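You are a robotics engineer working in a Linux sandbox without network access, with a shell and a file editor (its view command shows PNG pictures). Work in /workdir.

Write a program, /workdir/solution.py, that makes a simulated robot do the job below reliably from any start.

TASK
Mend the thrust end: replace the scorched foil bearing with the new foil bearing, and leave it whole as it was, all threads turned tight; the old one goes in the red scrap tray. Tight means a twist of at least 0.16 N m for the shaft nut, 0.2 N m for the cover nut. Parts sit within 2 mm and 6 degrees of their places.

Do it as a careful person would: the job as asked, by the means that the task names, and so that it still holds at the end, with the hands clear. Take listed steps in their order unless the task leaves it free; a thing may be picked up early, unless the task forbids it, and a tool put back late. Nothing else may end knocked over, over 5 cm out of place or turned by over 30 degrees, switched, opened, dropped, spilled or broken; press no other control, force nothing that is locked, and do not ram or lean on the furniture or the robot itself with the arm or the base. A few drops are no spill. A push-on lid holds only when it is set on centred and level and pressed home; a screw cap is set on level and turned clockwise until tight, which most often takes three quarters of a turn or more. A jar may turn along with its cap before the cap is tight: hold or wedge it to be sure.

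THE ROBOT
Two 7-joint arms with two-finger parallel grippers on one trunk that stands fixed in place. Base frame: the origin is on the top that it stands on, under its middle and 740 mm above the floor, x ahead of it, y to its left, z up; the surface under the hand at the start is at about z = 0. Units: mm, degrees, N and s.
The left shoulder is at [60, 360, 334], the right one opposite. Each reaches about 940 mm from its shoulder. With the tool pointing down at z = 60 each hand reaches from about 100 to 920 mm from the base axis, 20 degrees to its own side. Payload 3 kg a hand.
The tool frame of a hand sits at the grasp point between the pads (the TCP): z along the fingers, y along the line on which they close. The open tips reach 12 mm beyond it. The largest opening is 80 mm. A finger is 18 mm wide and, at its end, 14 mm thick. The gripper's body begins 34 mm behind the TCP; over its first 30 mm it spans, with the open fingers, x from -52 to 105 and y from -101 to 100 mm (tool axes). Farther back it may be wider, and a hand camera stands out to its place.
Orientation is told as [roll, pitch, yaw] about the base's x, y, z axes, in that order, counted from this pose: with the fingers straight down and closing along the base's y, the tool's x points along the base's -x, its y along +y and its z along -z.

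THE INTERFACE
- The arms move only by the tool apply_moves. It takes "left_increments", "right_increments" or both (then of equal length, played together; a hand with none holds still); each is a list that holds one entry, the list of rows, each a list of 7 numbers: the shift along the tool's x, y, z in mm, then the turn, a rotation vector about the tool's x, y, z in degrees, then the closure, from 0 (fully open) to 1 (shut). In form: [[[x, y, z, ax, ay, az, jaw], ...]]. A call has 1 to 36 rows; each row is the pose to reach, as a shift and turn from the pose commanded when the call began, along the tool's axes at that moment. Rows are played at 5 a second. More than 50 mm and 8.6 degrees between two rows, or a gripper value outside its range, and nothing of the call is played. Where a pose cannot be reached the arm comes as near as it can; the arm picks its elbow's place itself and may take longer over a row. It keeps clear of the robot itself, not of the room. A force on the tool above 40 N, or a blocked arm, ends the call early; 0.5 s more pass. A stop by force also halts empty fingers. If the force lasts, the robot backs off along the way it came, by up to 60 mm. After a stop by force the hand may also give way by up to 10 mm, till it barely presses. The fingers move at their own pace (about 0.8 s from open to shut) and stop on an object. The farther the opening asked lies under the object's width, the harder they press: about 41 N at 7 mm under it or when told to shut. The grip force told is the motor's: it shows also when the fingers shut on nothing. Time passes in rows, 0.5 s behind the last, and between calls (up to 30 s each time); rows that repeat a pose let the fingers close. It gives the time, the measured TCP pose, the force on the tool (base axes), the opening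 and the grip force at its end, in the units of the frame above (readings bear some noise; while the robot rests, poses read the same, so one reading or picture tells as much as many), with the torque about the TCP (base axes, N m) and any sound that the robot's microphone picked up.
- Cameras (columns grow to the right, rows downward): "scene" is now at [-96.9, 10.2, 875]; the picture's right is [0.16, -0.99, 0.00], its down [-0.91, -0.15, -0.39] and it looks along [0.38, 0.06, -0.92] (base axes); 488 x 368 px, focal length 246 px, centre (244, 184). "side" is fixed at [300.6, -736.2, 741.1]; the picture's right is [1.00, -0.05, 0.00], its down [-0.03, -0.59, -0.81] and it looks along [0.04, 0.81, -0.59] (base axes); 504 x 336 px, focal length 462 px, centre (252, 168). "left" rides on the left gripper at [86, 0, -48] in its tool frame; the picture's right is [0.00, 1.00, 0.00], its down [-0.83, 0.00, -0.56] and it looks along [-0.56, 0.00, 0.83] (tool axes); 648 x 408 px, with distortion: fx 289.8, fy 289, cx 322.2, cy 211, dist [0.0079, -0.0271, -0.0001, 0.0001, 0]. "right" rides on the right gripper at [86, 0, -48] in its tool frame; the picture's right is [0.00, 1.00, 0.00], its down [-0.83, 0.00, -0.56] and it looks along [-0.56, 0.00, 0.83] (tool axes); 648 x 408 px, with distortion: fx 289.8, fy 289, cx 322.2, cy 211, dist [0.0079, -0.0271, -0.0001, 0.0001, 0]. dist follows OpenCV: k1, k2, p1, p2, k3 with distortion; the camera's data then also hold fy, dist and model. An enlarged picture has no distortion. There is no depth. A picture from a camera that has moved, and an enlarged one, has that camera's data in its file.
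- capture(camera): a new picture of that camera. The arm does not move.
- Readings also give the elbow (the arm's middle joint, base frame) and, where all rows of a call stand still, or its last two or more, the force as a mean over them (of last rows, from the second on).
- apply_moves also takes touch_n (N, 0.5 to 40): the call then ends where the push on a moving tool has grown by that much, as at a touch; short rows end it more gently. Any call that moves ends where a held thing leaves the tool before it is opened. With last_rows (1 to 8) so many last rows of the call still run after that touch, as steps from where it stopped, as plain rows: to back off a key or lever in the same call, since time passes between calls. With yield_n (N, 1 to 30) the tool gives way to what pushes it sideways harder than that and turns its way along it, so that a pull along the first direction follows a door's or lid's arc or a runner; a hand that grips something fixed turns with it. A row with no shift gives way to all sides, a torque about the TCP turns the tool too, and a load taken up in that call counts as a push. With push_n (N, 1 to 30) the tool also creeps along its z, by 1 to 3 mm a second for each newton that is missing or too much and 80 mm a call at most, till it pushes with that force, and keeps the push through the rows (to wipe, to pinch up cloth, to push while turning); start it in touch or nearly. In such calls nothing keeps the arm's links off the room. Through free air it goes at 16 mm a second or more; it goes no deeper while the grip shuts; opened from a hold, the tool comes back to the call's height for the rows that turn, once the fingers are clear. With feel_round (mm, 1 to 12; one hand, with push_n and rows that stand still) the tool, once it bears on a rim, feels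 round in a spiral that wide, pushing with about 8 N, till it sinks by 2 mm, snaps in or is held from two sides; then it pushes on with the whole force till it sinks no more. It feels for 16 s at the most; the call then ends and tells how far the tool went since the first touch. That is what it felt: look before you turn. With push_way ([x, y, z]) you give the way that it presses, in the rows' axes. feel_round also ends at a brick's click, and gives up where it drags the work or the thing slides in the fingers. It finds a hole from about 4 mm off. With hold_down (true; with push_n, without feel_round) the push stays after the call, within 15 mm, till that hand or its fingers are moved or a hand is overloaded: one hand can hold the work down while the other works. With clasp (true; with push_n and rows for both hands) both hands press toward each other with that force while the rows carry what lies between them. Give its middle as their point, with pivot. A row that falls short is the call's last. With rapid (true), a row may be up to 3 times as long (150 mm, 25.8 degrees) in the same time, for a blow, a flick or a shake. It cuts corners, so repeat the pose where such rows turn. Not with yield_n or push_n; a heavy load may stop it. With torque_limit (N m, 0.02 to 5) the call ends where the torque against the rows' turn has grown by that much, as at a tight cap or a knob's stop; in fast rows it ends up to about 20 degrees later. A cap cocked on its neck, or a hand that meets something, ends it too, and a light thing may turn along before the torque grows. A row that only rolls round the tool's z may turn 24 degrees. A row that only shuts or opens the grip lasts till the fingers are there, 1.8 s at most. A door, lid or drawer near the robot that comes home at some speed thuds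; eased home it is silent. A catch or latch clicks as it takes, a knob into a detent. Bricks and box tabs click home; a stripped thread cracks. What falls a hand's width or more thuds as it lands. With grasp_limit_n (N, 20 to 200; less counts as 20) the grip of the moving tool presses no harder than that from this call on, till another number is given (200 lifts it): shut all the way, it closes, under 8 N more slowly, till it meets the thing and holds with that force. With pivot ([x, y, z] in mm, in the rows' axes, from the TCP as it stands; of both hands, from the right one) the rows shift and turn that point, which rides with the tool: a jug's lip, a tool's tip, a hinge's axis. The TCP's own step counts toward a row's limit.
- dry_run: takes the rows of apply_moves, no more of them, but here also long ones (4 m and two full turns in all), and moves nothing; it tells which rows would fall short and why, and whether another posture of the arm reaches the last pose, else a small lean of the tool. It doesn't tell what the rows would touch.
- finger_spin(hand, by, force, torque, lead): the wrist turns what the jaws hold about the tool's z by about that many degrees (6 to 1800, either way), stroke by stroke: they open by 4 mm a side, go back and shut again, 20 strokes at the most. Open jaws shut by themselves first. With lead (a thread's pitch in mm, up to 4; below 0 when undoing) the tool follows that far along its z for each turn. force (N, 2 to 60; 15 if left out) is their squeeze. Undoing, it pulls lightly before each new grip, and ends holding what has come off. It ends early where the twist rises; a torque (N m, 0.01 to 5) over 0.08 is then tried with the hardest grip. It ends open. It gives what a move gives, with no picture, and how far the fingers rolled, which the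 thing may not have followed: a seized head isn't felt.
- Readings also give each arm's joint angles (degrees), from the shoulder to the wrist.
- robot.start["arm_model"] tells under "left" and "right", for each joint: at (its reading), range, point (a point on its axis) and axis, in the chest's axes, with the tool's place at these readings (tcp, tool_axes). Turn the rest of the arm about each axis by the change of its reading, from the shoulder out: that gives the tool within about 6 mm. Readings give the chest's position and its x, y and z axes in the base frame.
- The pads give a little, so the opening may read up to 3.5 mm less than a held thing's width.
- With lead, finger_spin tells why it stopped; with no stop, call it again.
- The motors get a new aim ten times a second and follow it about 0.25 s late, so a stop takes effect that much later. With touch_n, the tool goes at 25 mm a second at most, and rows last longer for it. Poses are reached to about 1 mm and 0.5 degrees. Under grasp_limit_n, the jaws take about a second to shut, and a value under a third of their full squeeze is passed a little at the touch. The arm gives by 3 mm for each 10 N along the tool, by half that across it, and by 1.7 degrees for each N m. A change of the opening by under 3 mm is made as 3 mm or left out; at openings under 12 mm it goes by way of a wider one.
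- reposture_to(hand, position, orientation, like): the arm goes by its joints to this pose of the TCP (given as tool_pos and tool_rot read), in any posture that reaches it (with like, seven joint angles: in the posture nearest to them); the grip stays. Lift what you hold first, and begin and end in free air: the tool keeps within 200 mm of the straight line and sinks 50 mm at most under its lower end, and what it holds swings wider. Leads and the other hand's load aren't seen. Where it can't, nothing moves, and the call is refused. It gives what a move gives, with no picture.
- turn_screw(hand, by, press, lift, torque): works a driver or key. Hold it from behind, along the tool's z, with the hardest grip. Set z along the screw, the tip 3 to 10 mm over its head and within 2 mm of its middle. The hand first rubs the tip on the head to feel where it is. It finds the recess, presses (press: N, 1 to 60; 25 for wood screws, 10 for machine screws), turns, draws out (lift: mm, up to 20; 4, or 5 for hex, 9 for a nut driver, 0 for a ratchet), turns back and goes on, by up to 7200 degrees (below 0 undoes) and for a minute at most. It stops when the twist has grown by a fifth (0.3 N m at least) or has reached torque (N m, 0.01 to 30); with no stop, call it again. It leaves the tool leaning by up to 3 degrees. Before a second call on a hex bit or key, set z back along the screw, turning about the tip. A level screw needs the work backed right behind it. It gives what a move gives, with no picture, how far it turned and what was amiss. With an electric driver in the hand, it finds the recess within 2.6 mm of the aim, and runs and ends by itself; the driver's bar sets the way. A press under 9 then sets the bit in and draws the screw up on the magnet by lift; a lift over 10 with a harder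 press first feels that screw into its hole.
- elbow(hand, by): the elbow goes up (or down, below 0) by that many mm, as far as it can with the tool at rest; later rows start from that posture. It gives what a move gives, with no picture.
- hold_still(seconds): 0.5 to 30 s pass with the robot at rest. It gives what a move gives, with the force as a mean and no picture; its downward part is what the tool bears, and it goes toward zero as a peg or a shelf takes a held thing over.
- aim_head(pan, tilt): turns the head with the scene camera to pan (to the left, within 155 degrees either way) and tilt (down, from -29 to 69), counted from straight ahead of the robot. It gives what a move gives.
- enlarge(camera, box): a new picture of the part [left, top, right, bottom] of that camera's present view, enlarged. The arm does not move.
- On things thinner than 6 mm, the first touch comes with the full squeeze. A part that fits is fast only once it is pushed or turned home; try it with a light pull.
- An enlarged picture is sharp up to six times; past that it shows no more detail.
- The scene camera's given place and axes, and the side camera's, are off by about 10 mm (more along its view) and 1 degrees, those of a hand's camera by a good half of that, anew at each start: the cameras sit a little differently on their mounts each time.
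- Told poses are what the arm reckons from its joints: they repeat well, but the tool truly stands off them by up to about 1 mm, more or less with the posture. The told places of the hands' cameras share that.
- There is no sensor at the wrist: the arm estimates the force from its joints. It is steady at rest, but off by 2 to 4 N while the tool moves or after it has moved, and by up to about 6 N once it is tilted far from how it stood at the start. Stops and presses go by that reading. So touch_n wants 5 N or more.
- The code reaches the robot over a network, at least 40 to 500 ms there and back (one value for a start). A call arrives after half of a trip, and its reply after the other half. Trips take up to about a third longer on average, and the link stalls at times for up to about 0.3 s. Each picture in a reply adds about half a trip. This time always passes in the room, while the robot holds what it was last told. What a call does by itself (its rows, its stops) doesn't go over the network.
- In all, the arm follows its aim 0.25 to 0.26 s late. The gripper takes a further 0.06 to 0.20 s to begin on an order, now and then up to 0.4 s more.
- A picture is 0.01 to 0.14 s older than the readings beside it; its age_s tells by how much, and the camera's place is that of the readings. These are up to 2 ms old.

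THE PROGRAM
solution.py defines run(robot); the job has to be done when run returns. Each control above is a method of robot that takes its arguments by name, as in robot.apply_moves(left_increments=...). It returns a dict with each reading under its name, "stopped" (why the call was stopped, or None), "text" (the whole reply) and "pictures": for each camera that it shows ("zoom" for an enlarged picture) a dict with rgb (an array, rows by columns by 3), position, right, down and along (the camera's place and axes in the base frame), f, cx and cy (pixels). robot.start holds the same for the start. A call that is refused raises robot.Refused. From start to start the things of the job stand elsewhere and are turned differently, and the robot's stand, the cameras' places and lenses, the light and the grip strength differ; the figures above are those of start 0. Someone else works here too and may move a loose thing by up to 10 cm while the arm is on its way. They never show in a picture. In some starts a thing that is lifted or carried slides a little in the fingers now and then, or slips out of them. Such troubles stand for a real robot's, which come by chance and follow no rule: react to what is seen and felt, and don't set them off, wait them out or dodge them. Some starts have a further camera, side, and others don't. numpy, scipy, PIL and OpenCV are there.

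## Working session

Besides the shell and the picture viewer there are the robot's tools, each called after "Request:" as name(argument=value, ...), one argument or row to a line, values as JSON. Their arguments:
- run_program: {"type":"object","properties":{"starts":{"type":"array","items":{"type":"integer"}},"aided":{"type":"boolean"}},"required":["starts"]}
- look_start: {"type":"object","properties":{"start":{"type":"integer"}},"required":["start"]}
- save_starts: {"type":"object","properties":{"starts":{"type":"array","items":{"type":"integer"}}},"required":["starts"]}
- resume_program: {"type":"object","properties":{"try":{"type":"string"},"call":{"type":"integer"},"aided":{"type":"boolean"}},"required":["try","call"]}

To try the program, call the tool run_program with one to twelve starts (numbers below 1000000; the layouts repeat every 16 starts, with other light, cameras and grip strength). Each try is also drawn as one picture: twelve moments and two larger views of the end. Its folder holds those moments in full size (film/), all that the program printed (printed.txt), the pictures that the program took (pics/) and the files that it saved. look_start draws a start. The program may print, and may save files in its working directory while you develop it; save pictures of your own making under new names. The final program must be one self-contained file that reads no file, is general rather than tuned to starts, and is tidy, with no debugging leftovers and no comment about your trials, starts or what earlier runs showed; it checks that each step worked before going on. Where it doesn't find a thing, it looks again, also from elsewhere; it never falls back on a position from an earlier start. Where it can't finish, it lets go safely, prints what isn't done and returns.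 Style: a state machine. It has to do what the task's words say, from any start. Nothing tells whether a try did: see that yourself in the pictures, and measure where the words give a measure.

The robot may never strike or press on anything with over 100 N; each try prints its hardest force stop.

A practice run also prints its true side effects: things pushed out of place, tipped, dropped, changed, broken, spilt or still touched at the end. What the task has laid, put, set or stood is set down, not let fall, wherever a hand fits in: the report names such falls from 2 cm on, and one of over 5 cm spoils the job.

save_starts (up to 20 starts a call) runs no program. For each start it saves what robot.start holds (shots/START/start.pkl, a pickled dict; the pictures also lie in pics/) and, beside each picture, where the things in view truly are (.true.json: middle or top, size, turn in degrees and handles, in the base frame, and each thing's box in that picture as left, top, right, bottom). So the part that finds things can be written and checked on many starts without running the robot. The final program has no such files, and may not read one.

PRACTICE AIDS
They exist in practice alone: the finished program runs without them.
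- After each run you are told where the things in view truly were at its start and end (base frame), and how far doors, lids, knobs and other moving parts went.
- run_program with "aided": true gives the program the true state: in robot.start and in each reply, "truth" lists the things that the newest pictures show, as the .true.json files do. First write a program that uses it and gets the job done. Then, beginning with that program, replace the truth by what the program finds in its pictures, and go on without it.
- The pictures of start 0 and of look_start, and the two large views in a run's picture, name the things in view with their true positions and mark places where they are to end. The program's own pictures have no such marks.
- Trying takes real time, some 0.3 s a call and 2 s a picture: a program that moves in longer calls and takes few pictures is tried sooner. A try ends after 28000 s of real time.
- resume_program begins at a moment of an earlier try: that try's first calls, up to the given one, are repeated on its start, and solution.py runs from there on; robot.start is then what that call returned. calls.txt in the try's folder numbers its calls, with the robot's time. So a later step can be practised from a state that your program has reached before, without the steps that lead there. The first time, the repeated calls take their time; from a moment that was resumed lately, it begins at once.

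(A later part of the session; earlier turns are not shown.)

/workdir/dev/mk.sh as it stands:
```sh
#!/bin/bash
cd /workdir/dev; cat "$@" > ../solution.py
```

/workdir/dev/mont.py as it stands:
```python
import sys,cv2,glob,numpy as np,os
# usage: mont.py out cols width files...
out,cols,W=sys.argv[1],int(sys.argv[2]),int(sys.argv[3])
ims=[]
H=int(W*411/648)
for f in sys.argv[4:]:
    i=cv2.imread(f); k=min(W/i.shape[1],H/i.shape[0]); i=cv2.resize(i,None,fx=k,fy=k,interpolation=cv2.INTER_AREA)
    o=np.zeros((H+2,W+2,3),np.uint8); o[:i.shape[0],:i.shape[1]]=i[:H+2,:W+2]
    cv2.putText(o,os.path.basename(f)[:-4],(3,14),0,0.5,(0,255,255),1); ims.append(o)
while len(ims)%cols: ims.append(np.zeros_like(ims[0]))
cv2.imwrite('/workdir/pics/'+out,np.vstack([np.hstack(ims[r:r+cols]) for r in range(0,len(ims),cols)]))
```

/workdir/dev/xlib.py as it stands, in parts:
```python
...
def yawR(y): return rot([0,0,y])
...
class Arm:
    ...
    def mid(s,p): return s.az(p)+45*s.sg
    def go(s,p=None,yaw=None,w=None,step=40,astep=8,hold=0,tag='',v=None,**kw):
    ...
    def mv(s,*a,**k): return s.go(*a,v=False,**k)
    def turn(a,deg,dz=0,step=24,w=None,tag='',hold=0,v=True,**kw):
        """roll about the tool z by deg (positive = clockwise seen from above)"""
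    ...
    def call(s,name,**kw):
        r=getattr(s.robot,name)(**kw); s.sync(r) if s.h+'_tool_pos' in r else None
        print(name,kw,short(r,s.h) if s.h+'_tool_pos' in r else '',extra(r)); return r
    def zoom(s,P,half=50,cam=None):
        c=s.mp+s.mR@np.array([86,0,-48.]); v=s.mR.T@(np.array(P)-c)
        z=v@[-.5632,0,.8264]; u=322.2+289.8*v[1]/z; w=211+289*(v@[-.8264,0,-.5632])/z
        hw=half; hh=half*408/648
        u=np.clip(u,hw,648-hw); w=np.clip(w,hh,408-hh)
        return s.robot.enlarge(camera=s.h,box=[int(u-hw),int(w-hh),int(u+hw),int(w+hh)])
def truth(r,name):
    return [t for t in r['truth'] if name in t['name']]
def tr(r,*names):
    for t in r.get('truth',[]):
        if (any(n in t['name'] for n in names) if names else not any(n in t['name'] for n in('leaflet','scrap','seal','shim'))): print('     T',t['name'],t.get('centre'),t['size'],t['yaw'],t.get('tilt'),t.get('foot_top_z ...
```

```bash
cd /workdir; head -44 runs/012_start0/printed.txt | cut -c1-170 | sed 's/\[26.0, 26.0, 15.0\]//'
```

```text
 go [259.9 -29.   85.8] t=555.1 p=[259.9 -29.1 82.8] r=[0.0 -0.4 53.2] F=[-4.5 -4.6 22.2] Tz=-0.07 w=62.2 g=0.1 
 go [259.9 -29.  200. ] t=558.8 p=[260.5 -28.3 191.2] r=[-0.4 0.4 53.3] F=[1.0 0.3 0.5] Tz=0.06 w=62.2 g=0.0 
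     T new foil bearing [260.0, -30.0, 69.0] [50.0, 50.0, 30.0] -1.0 0 [54.0, 84.0]
     T thrust runner [481.0, -470.0, 10.0] [54.0, 54.0, 20.0] -155.0 0 [0.0, 20.0]
     T thrust cover [379.0, -349.0, 40.0] [132.0, 70.0, 80.0] -90.0 0 [0.0, 80.0]
     T shaft nut [559.0, -332.0, 8.0]  -32.0 0 [0.0, 15.0]
     T cover nut [329.0, -231.0, 8.0]  -7.0 0 [0.0, 15.0]
     T cover nut [380.0, -200.0, 8.0]  -43.0 0 [0.0, 15.0]
     T scorched foil bearing [206.0, 213.0, 19.0] [50.0, 50.0, 30.0] -58.0 0 [4.0, 34.0]
 go [ 481. -470.   19.] t=567.3 p=[481.5 -470.4 18.6] r=[-0.4 0.1 0.3] F=[0.7 0.3 0.8] Tz=-0.05 w=44.2 g=0.0 ['stopped in row 7 (right hand): the force on the tool passed
 go [ 481.5 -470.4   18.6] t=568.4 p=[481.5 -470.1 18.8] r=[0.0 0.2 0.3] F=[0.9 -0.6 0.3] Tz=-0.08 w=23.5 g=41.3 
 go [260. -30. 145.] t=576.0 p=[261.5 -30.0 144.0] r=[-0.1 0.1 53.0] F=[1.6 0.7 0.5] Tz=0.03 w=23.5 g=40.7 
     T thrust runner [261.0, -31.0, 136.0] [54.0, 54.0, 20.0] -102.0 0 [125.0, 146.0]
 go [260. -30. 108.] t=579.2 p=[260.4 -29.9 108.4] r=[0.0 0.0 53.1] F=[-1.1 3.3 0.3] Tz=0.05 w=23.5 g=40.9 
     T thrust runner [260.0, -30.0, 100.0] [54.0, 54.0, 20.0] -101.0 0 [90.0, 110.0]
 go [260. -30.  98.] t=581.2 p=[260.6 -29.7 102.5] r=[0.0 0.1 53.0] F=[0.6 1.0 0.6] Tz=0.19 w=23.5 g=40.9 ["stopped in row 7 (right hand): the force on the tool changed b
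     T thrust runner [260.0, -30.0, 94.0] [54.0, 54.0, 20.0] -101.0 0 [84.0, 104.0]
     T new foil bearing [260.0, -30.0, 69.0] [50.0, 50.0, 30.0] -1.0 0 [54.0, 84.0]
     T thrust runner [260.0, -30.0, 94.0] [54.0, 54.0, 20.0] -101.0 0 [84.0, 104.0]
 go [ 559. -332.   15.] t=594.0 p=[559.5 -332.2 15.4] r=[0.1 -0.1 -20.0] F=[1.2 -0.8 1.7] Tz=-0.04 w=44.2 g=0.1 
 go [ 559. -332.   15.] t=595.5 p=[559.5 -332.2 15.6] r=[0.1 -0.2 -20.0] F=[1.2 -0.9 1.7] Tz=-0.04 w=24.8 g=40.9 
 turn -227.3 t=603.9 p=[260.1 -30.2 190.2] r=[-0.1 0.0 -80.2] F=[2.0 -0.8 0.0] Tz=-0.03 w=24.8 g=41.2 q7 -175.5 
 go [260. -30. 140.] t=605.2 p=[260.1 -30.3 140.3] r=[0.0 -0.1 -79.6] F=[1.2 0.5 0.5] Tz=0.05 w=24.8 g=40.5 
     T shaft nut [260.0, -30.0, 130.0]  -92.0 0 [123.0, 138.0]
 go [260. -30. 118.] t=608.1 p=[259.9 -30.6 130.0] r=[0.0 -0.1 -79.6] F=[0.8 0.0 1.9] Tz=0.02 w=24.8 g=41.2 ["stopped in row 12 (right hand): the force on the tool change
     T shaft nut [260.0, -30.0, 119.0]  -92.0 0 [112.0, 127.0]
 go [259.9 -30.6 128.5] t=609.3 p=[259.9 -30.6 130.0] r=[0.0 -0.1 -79.6] F=[0.9 -0.4 4.9] Tz=0.02 w=24.8 g=41.0 
     T shaft nut [260.0, -30.0, 119.0]  -92.0 0 [112.0, 127.0]
 turn 300 t=617.3 p=[260.5 -29.9 128.7] r=[0.0 -0.1 -19.8] F=[-0.5 -3.3 6.3] Tz=0.06 w=24.8 g=41.3 q7 91.9 
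     T shaft nut [260.0, -30.0, 118.0]  -32.0 0 [111.0, 126.0]
 turn 300 t=630.0 p=[260.2 -30.1 126.3] r=[0.2 -0.1 -20.1] F=[3.6 2.6 0.1] Tz=-0.05 w=25.2 g=40.9 q7 91.9 
     T shaft nut [260.0, -30.0, 117.0]  28.0 0 [110.0, 125.0]
 turn 300 t=641.8 p=[260.0 -29.8 125.7] r=[0.1 0.1 -20.1] F=[3.3 1.8 -0.2] Tz=-0.12 w=24.5 g=40.8 q7 91.9 
     T shaft nut [260.0, -30.0, 116.0]  87.0 0 [109.0, 124.0]
 turn 300 t=653.8 p=[259.5 -29.9 124.9] r=[0.0 -0.2 -20.0] F=[2.4 3.0 1.2] Tz=0.01 w=24.8 g=41.2 q7 92.4 
     T shaft nut [260.0, -30.0, 115.0]  147.0 0 [108.0, 123.0]
 turn 300 t=663.3 p=[259.5 -29.8 124.9] r=[-0.4 -0.1 159.4] F=[0.1 -0.6 0.6] Tz=-0.03 w=25.2 g=41.1 q7 -56.0 ['stopped in row 12 (right hand): the torque grew by the amou
     T shaft nut [260.0, -30.0, 115.0]  26.0 0 [107.0, 122.0]
 turn 4 t=664.7 p=[259.5 -29.8 124.9] r=[-0.4 -0.1 155.4] F=[1.0 -0.1 -0.6] Tz=-0.03 w=25.2 g=41.3 q7 -52.3 
     T shaft nut [260.0, -30.0, 115.0]  22.0 0 [107.0, 122.0]
 turn 4 t=666.0 p=[259.5 -29.7 124.9] r=[-0.4 -0.1 151.4] F=[-0.2 -0.4 0.1] Tz=-0.04 w=25.2 g=40.9 q7 -48.5 
     T shaft nut [260.0, -30.0, 115.0]  18.0 0 [107.0, 122.0]
 turn 4 t=667.4 p=[259.5 -29.7 124.9] r=[-0.4 -0.1 147.5] F=[0.5 -2.1 -0.3] Tz=-0.02 w=25.2 g=41.1 q7 -45.0 
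     T shaft nut [260.0, -30.0, 115.0]  14.0 0 [107.0, 122.0]
```

```bash
cd /workdir/dev; tail -1 ../runs/012_start0/calls.txt; cat > e8.py <<'E'
def run(robot):
    a=Arm(robot,'right')
    C=np.array([260,-30,0.])
    def Z(z): return C+[0,0,z]
    a.mv(w=34); r=a.go(Z(122),step=1,touch_n=6)
    a.turn(-190-a.q[6],v=False)
    for k in range(2):
        a.mv(w=0); r=a.turn(300,dz=.83); tr(r,'shaft'); a.mv(w=34); a.turn(-300,v=False)
    r=a.call('finger_spin',hand='right',by=720,lead=1.0,torque=0.3); tr(r,'shaft')
    print(r['text'])
    a.mv(w=34); a.turn(-100-a.q[6],v=False)
    a.go(w=0,hold=3)
    for i in range(14):
        r=a.turn(1,hold=2,step=2); print(truth(r,'shaft')[0]['yaw'])
    for i in range(8):
        r=a.turn(4,hold=2,step=2); print(truth(r,'shaft')[0]['yaw'])
    a.go(w=34,hold=3)
    a.go(w=0,hold=3)
    for i in range(14):
        r=a.turn(-2,hold=2,step=2); print(truth(r,'shaft')[0]['yaw'])
E
./mk.sh xlib.py e8.py
```

```text
307 674.3 s capture
```

Request:
resume_program(
  try="012_start0",
  call=307,
  aided=true,
)

```text
start 0: the program ran to its end; ended at 788 s after 53 calls; force stops 2, the hardest at 85 N; side effects: none; picture: runs/013_start0/film.png
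truly, at the start (base frame, mm): new foil bearing middle [301.0, -140.0, 15.0], turned 56.0 degrees; thrust cover middle [260.0, -30.0, 110.0], turned -90.0 degrees; cover nut middle [260.0, 23.0, 135.0], turned -90.0 degrees; cover nut middle [260.0, -83.0, 135.0], turned -90.0 degrees; thrust scrap top [205.0, 213.0, 4.0], turned -76.0 degrees; leaflet middle [552.0, 11.0, 133.0], turned -92.0 degrees
truly, at the end (base frame, mm): new foil bearing middle [260.0, -30.0, 69.0], turned -1.0 degrees; shaft nut middle [559.0, -332.0, 8.0], turned -32.0 degrees; cover nut middle [329.0, -231.0, 8.0], turned -7.0 degrees; cover nut middle [380.0, -200.0, 8.0], turned -43.0 degrees; scorched foil bearing middle [206.0, 213.0, 19.0], turned -58.0 degrees; thrust scrap top [205.0, 213.0, 4.0], turned -76.0 degrees; red scrap tray middle [205.0, 213.0, 18.0], turned -76.0 degrees; size fifty lip seal middle [75.0, -230.0, 5.0], turned -79.0 degrees; leaflet middle [574.0, 6.0, 133.0], turned -86.0 degrees
3 -0.1] Tz=0.11 w=7.1 g=41.5 q7 -78.8 
-32.0
 turn 4 t=761.5 p=[260.0 -30.1 120.7] r=[0.0 -0.2 134.7] F=[2.0 0.1 2.5] Tz=0.06 w=7.1 g=40.8 q7 -75.0 
-32.0
 turn 4 t=762.8 p=[260.1 -30.1 120.7] r=[0.1 0.0 130.8] F=[2.0 1.2 2.4] Tz=0.26 w=7.1 g=40.7 q7 -70.7 
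-32.0
 turn 4 t=764.2 p=[260.1 -30.2 120.7] r=[0.0 -0.2 126.6] F=[-3.3 1.2 1.7] Tz=0.07 w=7.5 g=41.5 q7 -66.8 
-32.0
 turn 4 t=765.5 p=[260.1 -30.2 120.7] r=[0.0 -0.2 122.3] F=[-0.4 -2.0 4.4] Tz=0.17 w=7.5 g=41.2 q7 -62.6 
-32.0
 turn 4 t=766.9 p=[260.1 -30.2 120.8] r=[0.0 -0.2 118.5] F=[-0.9 3.1 0.8] Tz=0.02 w=7.5 g=40.8 q7 -58.8 
-32.0
 turn 4 t=768.3 p=[260.1 -30.3 120.8] r=[0.0 0.0 114.3] F=[0.2 -0.9 3.4] Tz=0.1 w=7.5 g=41.2 q7 -54.1 
-32.0
 go [260.4 -29.9 121. ] t=770.0 p=[260.1 -30.3 120.7] r=[0.0 0.0 114.2] F=[1.0 0.8 -0.2] Tz=-0.02 w=34.3 g=0.0 
 go [260.4 -29.9 121. ] t=771.8 p=[260.1 -30.3 120.7] r=[0.0 0.0 114.2] F=[0.4 -1.8 3.7] Tz=-0.01 w=7.5 g=40.9 
 turn -2 t=772.9 p=[260.1 -30.3 120.7] r=[0.0 0.0 116.2] F=[2.9 3.3 -0.1] Tz=-0.2 w=7.5 g=41.3 q7 -56.1 
-32.0
 turn -2 t=774.1 p=[260.1 -30.3 120.7] r=[0.0 0.0 118.0] F=[1.1 -0.4 -1.1] Tz=-0.14 w=7.5 g=40.8 q7 -58.0 
-32.0
 turn -2 t=775.2 p=[260.1 -30.3 120.7] r=[0.0 -0.1 120.1] F=[2.7 0.0 -0.6] Tz=-0.22 w=7.5 g=41.1 q7 -60.2 
-32.0
 turn -2 t=776.4 p=[260.1 -30.3 120.7] r=[0.0 -0.2 122.2] F=[1.6 0.5 0.1] Tz=-0.16 w=7.5 g=41.1 q7 -62.4 
-32.0
 turn -2 t=777.6 p=[260.1 -30.3 120.7] r=[0.0 -0.2 124.2] F=[1.8 -0.8 0.6] Tz=-0.09 w=7.5 g=41.1 q7 -64.5 
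-32.0
 turn -2 t=778.7 p=[260.1 -30.3 120.7] r=[0.0 0.2 126.2] F=[2.2 -1.4 0.6] Tz=-0.09 w=7.5 g=40.7 q7 -65.7 
-32.0
 turn -2 t=779.9 p=[260.2 -30.3 120.7] r=[0.0 0.2 128.1] F=[2.4 -1.4 0.4] Tz=-0.07 w=7.1 g=40.8 q7 -67.7 
-32.0
 turn -2 t=781.0 p=[260.2 -30.3 120.8] r=[0.0 0.2 130.2] F=[1.6 -1.9 0.3] Tz=-0.14 w=7.5 g=41.1 q7 -69.8 
-32.0
 turn -2 t=782.2 p=[260.2 -30.3 120.8] r=[0.0 0.2 132.2] F=[0.7 -1.5 -0.3] Tz=-0.25 w=7.1 g=40.9 q7 -71.8 
-32.0
 turn -2 t=783.4 p=[260.2 -30.3 120.8] r=[0.0 0.2 134.2] F=[1.9 -1.1 -0.3] Tz=-0.16 w=7.1 g=40.8 q7 -73.7 
-32.0
 turn -2 t=784.5 p=[260.2 -30.3 120.8] r=[0.0 0.2 135.8] F=[1.8 -0.9 0.6] Tz=-0.29 w=7.1 g=40.7 q7 -75.3 
-32.0
 turn -2 t=785.7 p=[260.2 -30.3 120.8] r=[0.0 0.2 137.7] F=[0.2 0.5 0.2] Tz=-0.32 w=7.1 g=41.6 q7 -77.3 
-32.0
 turn -2 t=786.8 p=[260.2 -30.2 120.8] r=[0.0 0.2 139.6] F=[1.3 0.6 0.4] Tz=-0.35 w=7.1 g=41.3 q7 -79.2 
-32.0
 turn -2 t=788.0 p=[260.2 -30.2 120.8] r=[0.0 0.2 142.3] F=[0.5 -4.2 2.4] Tz=0.06 w=7.1 g=40.8 q7 -81.9 
-32.0
```

```bash
cd /workdir; cat runs/013_start0/printed.txt | grep -v -E "^(left|right_|chest|head)" | cut -c1-200 | sed 's/\[26.0, 26.0, 15.0\]//' | head -52 | sed -E 's/p=\[[^]]*\]//; s/F=\[[^]]*\]//'
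```

```text
 go [260. -30. 122.] t=677.4  r=[0.0 0.1 -11.6]  Tz=0.04 w=34.0 g=0.0 
 turn 300 t=684.9  r=[0.0 -0.2 -3.5]  Tz=0.13 w=7.5 g=41.3 q7 111.1 
     T shaft nut [559.0, -332.0, 8.0]  -32.0 0 [0.0, 15.0]
 turn 300 t=694.0  r=[0.1 -0.4 -3.3]  Tz=0.16 w=7.5 g=41.6 q7 111.2 
     T shaft nut [559.0, -332.0, 8.0]  -32.0 0 [0.0, 15.0]
finger_spin {'hand': 'right', 'by': 720, 'lead': 1.0, 'torque': 0.3} t=737.3  r=[0.0 -0.4 160.1]  Tz=-0.05 w=14.3 g=0.0 ['fingers rolled: 494.0', 'strokes: 5', 'st
     T shaft nut [559.0, -332.0, 8.0]  -32.0 0 [0.0, 15.0]
time_s: 737.3
stops so far: 4, the hardest at 85 N
fingers rolled: 494.0
strokes: 5
stopped: the twist at the wrist rose to the torque asked for
 go [260.4 -29.9 121. ] t=741.1  r=[0.1 0.1 160.3]  Tz=0.11 w=7.5 g=40.9 
 turn 1 t=742.2  r=[0.0 0.0 159.7]  Tz=0.1 w=7.1 g=40.9 q7 -99.6 
-32.0
 turn 1 t=743.4  r=[0.0 0.0 158.4]  Tz=0.15 w=7.1 g=40.8 q7 -98.3 
-32.0
 turn 1 t=744.6  r=[0.0 0.0 157.6]  Tz=0.03 w=7.1 g=40.9 q7 -97.5 
-32.0
 turn 1 t=745.7  r=[0.0 0.0 156.7]  Tz=0.08 w=7.5 g=41.2 q7 -96.6 
-32.0
 turn 1 t=746.9  r=[0.0 -0.1 155.5]  Tz=0.25 w=7.5 g=41.4 q7 -95.5 
-32.0
 turn 1 t=748.1  r=[0.0 -0.1 154.7]  Tz=-0.02 w=7.5 g=40.6 q7 -94.7 
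-32.0
 turn 1 t=749.3  r=[0.0 -0.1 153.4]  Tz=0.1 w=7.5 g=40.7 q7 -93.5 
-32.0
 turn 1 t=750.4  r=[0.0 -0.1 152.6]  Tz=0.17 w=7.5 g=40.9 q7 -92.6 
-32.0
 turn 1 t=751.6  r=[0.0 -0.1 151.6]  Tz=0.08 w=7.5 g=40.9 q7 -91.7 
-32.0
 turn 1 t=752.8  r=[0.0 -0.1 150.6]  Tz=0.14 w=7.5 g=40.8 q7 -90.7 
-32.0
 turn 1 t=753.9  r=[0.0 -0.1 149.7]  Tz=-0.02 w=7.5 g=40.8 q7 -89.8 
-32.0
 turn 1 t=755.1  r=[0.0 -0.1 148.6]  Tz=0.08 w=7.5 g=41.1 q7 -88.8 
-32.0
 turn 1 t=756.2  r=[0.0 -0.2 147.5]  Tz=0.15 w=7.5 g=40.9 q7 -87.7 
-32.0
 turn 1 t=757.4  r=[0.0 -0.2 146.6]  Tz=-0.02 w=7.5 g=40.9 q7 -86.8 
-32.0
 turn 4 t=758.8  r=[0.0 -0.2 142.5]  Tz=0.04 w=7.1 g=41.1 q7 -82.9 
-32.0
 turn 4 t=760.1  r=[0.0 -0.2 138.5]  Tz=0.11 w=7.1 g=41.5 q7 -78.8 
-32.0
 turn 4 t=761.5  r=[0.0 -0.2 134.7]  Tz=0.06 w=7.1 g=40.8 q7 -75.0 
-32.0
 turn 4 t=762.8  r=[0.1 0.0 130.8]  Tz=0.26 w=7.1 g=40.7 q7 -70.7 
-32.0
 turn 4 t=764.2  r=[0.0 -0.2 126.6]  Tz=0.07 w=7.5 g=41.5 q7 -66.8 
-32.0
 turn 4 t=765.5  r=[0.0 -0.2 122.3]  Tz=0.17 w=7.5 g=41.2 q7 -62.6 
```

```bash
cd /workdir/dev; cat > e9.py <<'E'
def run(robot):
    a=Arm(robot,'right'); l=Arm(robot,'left')
    l.mv([450,450,420],0)
    N=np.array(min(truth(robot.start,'cover nut'),key=lambda t:t['centre'][1])['centre']); N[2]=0
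    def Z(z): return N+[0,0,z]
    def nut(r): return min(truth(r,'cover nut'),key=lambda t:t['centre'][1])
    a.mv(Z(380),0); a.mv(Z(200),60,w=34); a.mv(Z(155)); a.go(Z(142.5),step=2,touch_n=8)
    robot.capture(camera='right')
    def series(n,d):
        out=[]
        for i in range(n):
            r=a.turn(d,hold=3,step=2,v=False); out.append(f"{r['right_tool_rot'][2]:.1f}/{nut(r)['yaw']:.0f}/{r['right_ft_torque'][2]:.2f}")
        print('series',d,' '.join(out))
    a.go(w=0,hold=3,grasp_limit_n=200)
    series(25,-2)
    series(25,2)
    series(15,3)
    a.go(w=34,hold=3); a.go(w=0,hold=3)
    series(25,-3)
    a.mv(w=34)
    r=a.call('finger_spin',hand='right',by=360,lead=1.0,torque=0.3); print(nut(r))
    a.mv(w=34); a.turn(-40-a.q[6],v=False); a.go(w=0,hold=3,grasp_limit_n=200)
    series(20,-2)
E
./mk.sh xlib.py e9.py
```

```text
(no output)
```

Request:
run_program(
  starts=[0,1,2],
  aided=true,
)

```text
start 0: the program ran to its end; ended at 208 s after 124 calls; force stops 0; side effects: thrust nut1 is still touched; picture: runs/014_start0/film.png
truly, at the start (base frame, mm): new foil bearing middle [301.0, -140.0, 15.0], turned 56.0 degrees; thrust cover middle [260.0, -30.0, 110.0], turned -90.0 degrees; cover nut middle [260.0, 23.0, 135.0], turned -90.0 degrees; cover nut middle [260.0, -83.0, 135.0], turned -90.0 degrees; thrust scrap top [205.0, 213.0, 4.0], turned -76.0 degrees; leaflet middle [552.0, 11.0, 133.0], turned -92.0 degrees
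truly, at the end (base frame, mm): new foil bearing middle [301.0, -140.0, 15.0], turned 56.0 degrees; thrust cover middle [260.0, -30.0, 110.0], turned -90.0 degrees; cover nut middle [260.0, 23.0, 135.0], turned -90.0 degrees; cover nut middle [260.0, -83.0, 136.0], turned -72.0 degrees; thrust scrap top [205.0, 213.0, 4.0], turned -76.0 degrees; size fifty lip seal middle [75.0, -230.0, 5.0], turned -79.0 degrees; leaflet middle [552.0, 11.0, 133.0], turned -92.0 degrees; red scrap tray middle [205.0, 213.0, 18.0], turned -76.0 degrees; size forty-five shim middle [295.0, -490.0, 1.0], turned 81.0 degrees
.  -83.  142.5] t=12.2 p=[260.1 -83.1 142.2] r=[0.2 0.0 59.9] F=[1.4 1.4 0.5] Tz=-0.07 w=24.8 g=41.0 
series -2 61.9/-88/-0.04 63.9/-86/-0.07 65.9/-84/0.00 68.0/-82/0.11 70.0/-80/0.14 72.0/-78/0.09 73.8/-76/0.03 75.8/-74/0.08 78.0/-72/0.02 79.8/-70/0.05 81.8/-68/0.04 84.0/-65/0.08 85.8/-64/0.02 87.7/-62/0.05 89.7/-60/0.04 91.9/-58/0.08 93.7/-56/0.05 95.7/-54/0.05 98.0/-51/0.06 99.8/-50/0.11 101.8/-48/0.05 103.7/-46/0.04 106.0/-43/-0.01 107.8/-42/-0.02 109.8/-40/0.00
series 2 107.9/-41/0.01 106.1/-43/-0.02 103.9/-45/-0.07 102.1/-47/0.02 100.1/-49/0.05 97.9/-51/0.05 96.1/-53/0.06 94.0/-55/0.00 91.9/-57/-0.04 90.2/-59/-0.05 87.9/-61/0.00 86.1/-63/0.05 84.1/-65/0.06 81.9/-67/0.00 80.1/-69/0.00 77.9/-71/0.05 76.1/-73/0.06 74.1/-75/-0.01 71.8/-77/0.08 70.1/-79/0.05 67.9/-81/0.12 66.0/-83/-0.02 64.0/-85/-0.01 61.8/-87/0.07 59.9/-88/-0.08
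series 3 57.0/-91/-0.01 54.2/-94/0.19 51.2/-96/0.02 48.1/-99/0.10 45.2/-101/0.05 42.5/-102/0.07 39.5/-103/0.23 36.1/-105/0.09 33.3/-106/0.08 30.4/-106/0.24 27.2/-106/0.08 23.9/-106/0.12 20.8/-106/0.04 18.0/-106/0.19 15.5/-106/0.35
 go [260.  -83.  142.5] t=106.7 p=[260.2 -82.7 142.8] r=[0.0 -0.2 15.0] F=[0.5 1.2 -0.2] Tz=0.12 w=34.7 g=0.1 
 go [260.  -83.  142.5] t=108.2 p=[260.2 -82.6 142.8] r=[0.0 -0.2 15.0] F=[0.7 1.4 0.5] Tz=0.2 w=24.8 g=41.4 
series -3 17.5/-106/-0.07 20.6/-105/-0.07 23.6/-102/-0.17 26.6/-99/-0.08 29.8/-96/-0.18 32.7/-93/-0.04 35.7/-90/-0.01 38.8/-87/0.06 42.0/-84/-0.09 44.9/-81/0.04 47.9/-78/0.04 50.9/-75/-0.01 54.0/-71/0.07 56.8/-69/0.08 59.9/-65/0.03 62.8/-63/0.03 66.0/-59/0.02 68.7/-57/-0.01 72.0/-53/0.00 74.7/-50/-0.04 77.8/-47/-0.06 81.0/-44/-0.02 83.7/-41/-0.06 86.8/-38/-0.07 89.8/-35/0.01
finger_spin {'hand': 'right', 'by': 360, 'lead': 1.0, 'torque': 0.3} t=177.5 p=[260.2 -82.7 141.0] r=[0.0 0.0 22.4] F=[1.6 0.0 -0.5] Tz=0.01 w=40.1 g=0.0 ['fingers rolled: 246.0', 'strokes: 4', 'stopped: the twist at the wrist rose to the torque asked for']
{'name': 'cover nut', 'centre': [260.0, -83.0, 135.0], 'size': [26.0, 26.0, 15.0], 'yaw': -100.0, 'tilt': 0, 'foot_top_z': [128.0, 143.0]}
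 go [260.2 -82.7 141. ] t=181.2 p=[260.0 -82.8 140.7] r=[0.0 0.1 82.1] F=[2.3 0.2 -0.4] Tz=-0.11 w=25.2 g=40.6 
series -2 83.9/-100/-0.17 86.0/-99/0.04 88.1/-99/-0.07 89.7/-99/-0.12 91.7/-99/-0.23 93.6/-99/-0.28 95.8/-98/-0.04 97.6/-96/-0.09 99.7/-94/-0.02 101.8/-92/-0.01 103.7/-90/-0.03 105.7/-88/-0.05 107.7/-86/0.01 109.7/-84/-0.02 111.7/-83/0.02 113.7/-80/-0.04 115.7/-79/-0.05 117.9/-76/0.00 119.9/-74/-0.01 121.7/-72/-0.11

start 1: the program ran to its end; ended at 238 s after 124 calls; force stops 0; side effects: thrust nut1 is still touched; picture: runs/014_start1/film.png
truly, at the start (base frame, mm): new foil bearing middle [155.0, 93.0, 15.0], turned -50.0 degrees; thrust cover middle [310.0, 20.0, 110.0], turned -90.0 degrees; cover nut middle [310.0, 73.0, 135.0], turned -90.0 degrees; cover nut middle [310.0, -33.0, 135.0], turned -90.0 degrees; thrust scrap top [300.0, 340.0, 4.0], turned -90.0 degrees; leaflet middle [616.0, 35.0, 133.0], turned -94.0 degrees; red scrap tray middle [300.0, 340.0, 18.0], turned -90.0 degrees
truly, at the end (base frame, mm): new foil bearing middle [155.0, 93.0, 15.0], turned -50.0 degrees; thrust cover middle [310.0, 20.0, 110.0], turned -90.0 degrees; cover nut middle [310.0, 73.0, 135.0], turned -90.0 degrees; cover nut middle [310.0, -33.0, 136.0], turned -61.0 degrees; thrust scrap top [300.0, 340.0, 4.0], turned -90.0 degrees; size fifty lip seal middle [125.0, -180.0, 5.0], turned -79.0 degrees; leaflet middle [616.0, 35.0, 133.0], turned -94.0 degrees; red scrap tray middle [300.0, 340.0, 18.0], turned -90.0 degrees; size forty-five shim middle [345.0, -440.0, 1.0], turned 81.0 degrees
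6 w=33.8 g=0.1 
 go [310.  -33.  142.5] t=11.2 p=[309.6 -33.3 142.9] r=[0.1 0.0 60.2] F=[-4.7 1.6 2.2] Tz=-0.02 w=24.6 g=45.9 
series -2 62.0/-88/-0.15 64.0/-86/-0.11 65.9/-84/-0.08 67.9/-82/-0.10 70.1/-80/-0.20 71.9/-78/0.08 74.1/-76/-0.14 75.9/-74/-0.05 78.0/-72/-0.01 79.9/-70/0.06 82.1/-67/-0.02 83.9/-66/0.02 85.9/-64/-0.04 87.9/-61/-0.14 90.0/-59/-0.10 91.7/-57/-0.14 94.0/-55/-0.05 96.2/-53/-0.05 98.0/-51/-0.17 99.8/-49/-0.15 101.8/-47/-0.15 104.1/-45/-0.15 106.0/-43/-0.17 108.1/-41/-0.11 109.9/-39/-0.07
series 2 107.9/-41/-0.07 106.1/-43/0.00 104.1/-45/0.00 101.9/-47/0.00 100.2/-49/0.03 97.9/-51/-0.03 95.9/-53/-0.01 94.1/-55/0.02 92.0/-57/-0.04 89.9/-59/0.05 88.1/-60/0.11 86.0/-62/0.05 84.2/-64/0.16 81.9/-66/-0.02 80.0/-68/0.00 78.0/-70/0.05 76.1/-72/0.00 73.9/-74/-0.06 72.2/-76/0.08 69.9/-78/-0.07 67.9/-80/-0.03 66.0/-82/-0.07 64.0/-84/0.18 61.9/-86/0.12 60.0/-88/0.04
series 3 57.1/-90/-0.14 54.2/-93/-0.05 51.2/-96/0.07 48.3/-98/-0.16 45.5/-101/0.05 42.4/-102/0.27 39.4/-104/0.27 36.4/-105/0.24 33.2/-106/0.15 30.2/-106/0.00 27.2/-106/0.06 24.3/-106/0.13 21.1/-106/-0.14 18.1/-106/0.08 15.3/-107/0.09
 go [310.  -33.  142.5] t=114.8 p=[309.1 -33.3 143.0] r=[0.0 0.1 15.0] F=[-1.8 2.6 -0.4] Tz=-0.08 w=34.6 g=0.1 
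 go [310.  -33.  142.5] t=116.5 p=[309.0 -33.3 143.0] r=[0.0 0.1 15.0] F=[-2.1 2.9 -0.3] Tz=0.01 w=24.6 g=45.8 
series -3 17.6/-106/-0.32 20.7/-104/-0.16 23.9/-101/-0.30 26.8/-98/-0.27 29.9/-95/-0.16 32.7/-93/0.03 36.0/-89/-0.10 39.0/-86/-0.21 42.0/-83/-0.06 44.8/-80/-0.11 48.1/-76/-0.07 50.9/-74/-0.18 53.8/-71/-0.09 56.8/-68/-0.04 59.9/-65/0.08 63.1/-61/0.06 65.9/-58/-0.11 69.0/-55/-0.05 71.8/-52/-0.08 74.8/-49/-0.15 77.9/-46/-0.12 81.1/-43/-0.10 83.7/-40/-0.09 87.2/-37/-0.17 90.1/-34/-0.06
finger_spin {'hand': 'right', 'by': 360, 'lead': 1.0, 'torque': 0.3} t=203.0 p=[309.7 -32.2 141.1] r=[0.0 -0.4 90.4] F=[-0.1 -0.2 -1.3] Tz=-0.12 w=39.3 g=0.1 ['fingers rolled: 360.0', 'strokes: 5']
{'name': 'cover nut', 'centre': [310.0, -33.0, 135.0], 'size': [26.0, 26.0, 15.0], 'yaw': -99.0, 'tilt': 0, 'foot_top_z': [128.0, 143.0]}
 go [309.7 -32.2 141.1] t=207.1 p=[309.6 -32.1 141.0] r=[0.0 0.1 92.1] F=[0.1 0.4 0.0] Tz=-0.01 w=24.8 g=46.1 
series -2 93.9/-99/-0.21 95.8/-97/-0.05 98.1/-95/-0.14 100.0/-93/-0.19 101.9/-92/-0.17 104.0/-90/-0.20 106.1/-88/-0.04 108.0/-86/-0.17 110.0/-84/-0.11 112.0/-82/-0.11 114.1/-80/0.01 116.1/-78/-0.07 118.1/-76/0.02 120.2/-74/-0.07 122.0/-72/0.02 124.2/-70/-0.16 126.0/-68/0.00 128.2/-66/-0.01 130.0/-64/-0.10 132.3/-61/-0.11

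start 2: the program ran to its end; ended at 233 s after 124 calls; force stops 0; side effects: thrust nut1 is still touched; picture: runs/014_start2/film.png
truly, at the start (base frame, mm): new foil bearing middle [117.0, 48.0, 15.0], turned -20.0 degrees; thrust cover middle [260.0, -30.0, 110.0], turned -90.0 degrees; cover nut middle [260.0, 23.0, 135.0], turned -90.0 degrees; cover nut middle [260.0, -83.0, 135.0], turned -90.0 degrees; thrust scrap top [250.0, 290.0, 4.0], turned -90.0 degrees; leaflet middle [549.0, -28.0, 133.0], turned -94.0 degrees
truly, at the end (base frame, mm): new foil bearing middle [117.0, 48.0, 15.0], turned -20.0 degrees; thrust cover middle [260.0, -30.0, 110.0], turned -90.0 degrees; cover nut middle [260.0, 23.0, 135.0], turned -90.0 degrees; cover nut middle [260.0, -83.0, 136.0], turned -62.0 degrees; thrust scrap top [250.0, 290.0, 4.0], turned -90.0 degrees; size fifty lip seal middle [75.0, -230.0, 5.0], turned -79.0 degrees; leaflet middle [549.0, -28.0, 133.0], turned -94.0 degrees; red scrap tray middle [250.0, 290.0, 18.0], turned -90.0 degrees
.1] Tz=-0.09 w=33.6 g=0.0 
 go [260.  -83.  142.5] t=12.3 p=[260.2 -82.5 142.2] r=[0.0 0.1 59.7] F=[-3.5 2.2 1.1] Tz=-0.14 w=24.8 g=41.6 
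series -2 61.8/-88/0.00 63.7/-86/0.03 65.7/-84/0.07 67.8/-82/-0.15 70.1/-79/-0.05 71.7/-78/-0.04 74.1/-75/-0.03 76.0/-73/0.05 78.1/-71/0.05 79.9/-69/0.11 82.0/-67/0.01 84.0/-65/-0.01 86.1/-63/0.00 88.0/-61/0.05 90.2/-59/0.10 91.8/-57/-0.01 94.1/-55/-0.01 96.0/-53/-0.01 97.9/-51/-0.01 99.8/-49/0.02 102.1/-47/-0.03 103.9/-45/-0.05 105.7/-43/-0.09 108.1/-41/-0.06 110.1/-39/-0.06
series 2 108.2/-41/-0.06 106.2/-43/-0.10 104.0/-45/-0.05 102.1/-47/-0.02 99.9/-49/-0.04 98.1/-51/0.03 96.0/-53/0.00 94.1/-55/0.06 92.1/-57/0.09 90.0/-59/0.14 88.1/-61/0.10 86.2/-63/0.21 84.1/-65/0.18 82.2/-67/0.19 80.3/-69/0.11 78.2/-71/0.09 76.2/-73/0.22 74.1/-75/0.18 72.2/-76/0.12 70.2/-78/0.16 68.1/-80/0.20 65.9/-82/0.23 64.0/-84/0.21 62.1/-86/-0.03 60.0/-88/0.00
series 3 57.2/-91/0.13 54.2/-93/0.10 51.4/-96/0.30 48.1/-99/0.27 45.4/-101/0.32 42.5/-102/0.43 39.4/-104/0.31 36.6/-105/0.31 33.2/-106/0.12 30.4/-106/0.03 27.3/-106/-0.05 24.2/-106/-0.12 21.1/-106/-0.07 18.3/-106/0.03 15.5/-106/0.19
 go [260.  -83.  142.5] t=117.0 p=[260.9 -83.0 143.0] r=[0.0 -0.3 15.4] F=[-1.5 -0.1 1.3] Tz=-0.02 w=34.6 g=0.1 
 go [260.  -83.  142.5] t=118.7 p=[260.9 -83.0 143.0] r=[0.0 -0.3 15.4] F=[-1.3 -0.5 1.4] Tz=-0.02 w=24.8 g=42.5 
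series -3 17.6/-106/-0.20 20.6/-105/-0.23 23.7/-102/-0.24 26.6/-100/-0.10 29.7/-97/-0.37 32.8/-94/-0.25 35.8/-91/-0.40 38.8/-88/-0.14 42.0/-84/-0.11 44.9/-81/-0.17 47.9/-78/-0.03 51.0/-75/-0.10 53.8/-72/-0.15 56.9/-69/-0.13 60.0/-66/-0.11 62.8/-63/-0.11 66.0/-60/-0.14 68.8/-57/-0.16 71.9/-54/-0.21 74.7/-51/-0.11 78.1/-48/-0.07 81.1/-45/-0.13 83.9/-42/-0.13 87.0/-39/-0.14 89.8/-36/-0.14
finger_spin {'hand': 'right', 'by': 360, 'lead': 1.0, 'torque': 0.3} t=197.6 p=[260.8 -84.2 143.2] r=[0.0 0.0 -90.3] F=[-0.8 0.7 0.4] Tz=-0.13 w=39.9 g=0.0 ['fingers rolled: 360.0', 'strokes: 5']
{'name': 'cover nut', 'centre': [260.0, -83.0, 135.0], 'size': [26.0, 26.0, 15.0], 'yaw': -103.0, 'tilt': 0, 'foot_top_z': [128.0, 143.0]}
 go [260.8 -84.2 143.2] t=202.5 p=[259.6 -83.8 142.7] r=[0.2 -0.1 68.3] F=[-2.9 0.6 1.3] Tz=-0.42 w=24.8 g=42.0 
series -2 70.0/-102/-0.30 72.2/-100/-0.43 74.0/-98/-0.43 76.0/-96/-0.30 78.3/-94/-0.36 80.3/-92/-0.26 82.4/-89/-0.30 84.5/-87/-0.12 86.5/-85/-0.27 88.5/-83/-0.20 90.6/-81/-0.17 92.4/-79/-0.11 94.4/-77/-0.02 96.6/-75/-0.23 98.2/-73/-0.18 100.4/-71/-0.21 102.4/-69/-0.15 104.3/-67/-0.11 106.5/-65/-0.18 108.7/-62/-0.11
```

```bash
cd /workdir; ls runs
```

```text
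002_start1
003_start0
004_start0
005_start0
006_start0
007_start0
008_start0
009_start0
010_start0
011_start0
012_start0
013_start0
014_start0
014_start1
014_start2
```

```bash
cd /workdir; ls -la --time-style=full-iso runs/014_start*/ | grep -E "printed|film.png|solution|calls"; grep -h -i -E "heard|crack" runs/014*/printed.txt | head
```

```text
-rw-r--r--  1 agent agent    2792 1970-01-01 00:00:00.000000000 +0000 calls.txt
-rw-r--r--  1 agent agent 1438549 1970-01-01 00:00:00.000000000 +0000 film.png
-rw-r--r--  1 agent agent    2617 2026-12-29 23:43:43.081099049 +0000 printed.txt
-rw-r--r--  1 agent agent    4914 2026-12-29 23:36:27.222451761 +0000 solution.py
-rw-r--r--  1 agent agent    2794 1970-01-01 00:00:00.000000000 +0000 calls.txt
-rw-r--r--  1 agent agent 1315530 1970-01-01 00:00:00.000000000 +0000 film.png
-rw-r--r--  1 agent agent    2593 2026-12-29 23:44:32.107545847 +0000 printed.txt
-rw-r--r--  1 agent agent    4914 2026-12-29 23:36:27.070771192 +0000 solution.py
-rw-r--r--  1 agent agent    2797 1970-01-01 00:00:00.000000000 +0000 calls.txt
-rw-r--r--  1 agent agent 1406325 1970-01-01 00:00:00.000000000 +0000 film.png
-rw-r--r--  1 agent agent    2584 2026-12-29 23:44:34.763706457 +0000 printed.txt
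-rw-r--r--  1 agent agent    4914 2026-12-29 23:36:27.403746690 +0000 solution.py
```

```bash
cd /workdir/dev; cat > e10.py <<'E'
def dry(a,pts):
    rows=[]; p,y=a.p,a.yaw
    for q,yy in pts:
        n=int(max(1,np.ceil(abs(yy-y)/60)))
        for k in range(1,n+1):
            R=yawR(y+(yy-y)*k/n); P=p+(np.array(q,float)-p)*k/n
            rows.append([*map(float,a.R.T@(P-a.p)),*map(float,Rot.from_matrix(a.R.T@R).as_rotvec(degrees=True)),0.2])
        p,y=np.array(q,float),yy
    return a.robot.dry_run(**{a.h+'_increments':[rows]})['text']
def run(robot):
    a=Arm(robot,'right'); l=Arm(robot,'left')
    T=robot.start['truth']; log=[]
    C=np.array(truth(robot.start,'thrust cover')[0]['centre']); C[2]=0
    B=np.array(truth(robot.start,'new foil')[0]['centre']); B[2]=0
    S=np.array(truth(robot.start,'thrust scrap')[0]['top']); S[2]=0
    def keep(tag,h,r):
        for k,v in r['pictures'].items(): log.append(dict(tag=tag,hand=h.h,pic=v,p=h.mp.copy(),R=h.mR.copy(),w=h.r[h.h+'_gripper_width'],truth=r['truth']))
    l.mv([330,620,420],0); a.mv([330,-620,420],0)
    keep('scene',a,robot.capture(camera='scene'))
    for h in (a,l):
        sg=h.sg
        h.mv([420,-350*sg,400],0); keep('survey',h,robot.capture(camera=h.h))
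        h.mv(C+[60,0,380],0); keep('survey',h,robot.capture(camera=h.h))
        if h is a:
            for k,(yaw,z) in enumerate(((-60,190),(30,240),(120,190),(210,240))):
                h.mv(C+[0,0,z],yaw,hold=1); keep('cal',h,h.zoom(C+[0,0,120],150))
        h.mv(C+[0,0,240],h.mid(C))
        msgs=set()
        for name,P,z in (('B',B,30),('S',S,35)):
            out=''
            for d in range(-150,151,50):
                y=h.mid(P)+d
                t=dry(h,[(P+[0,0,200],y),(P+[0,0,z],y)])
                out+=f" {y:.0f}:{'ok' if 'every row' in t else 'NO'}"
                if 'every row' not in t and len(msgs)<2: msgs.add(t[:260])
            print(h.h,name,P[:2],'r=%.0f'%np.hypot(P[0]-60,P[1]+360*sg),out)
        print(msgs)
        h.mv([420,-350*sg,400],0); h.mv([330,-620*sg,420],0)
    pickle.dump(log,open('log.pkl','wb'))
E
./mk.sh xlib.py e10.py
```

```text
(no output)
```

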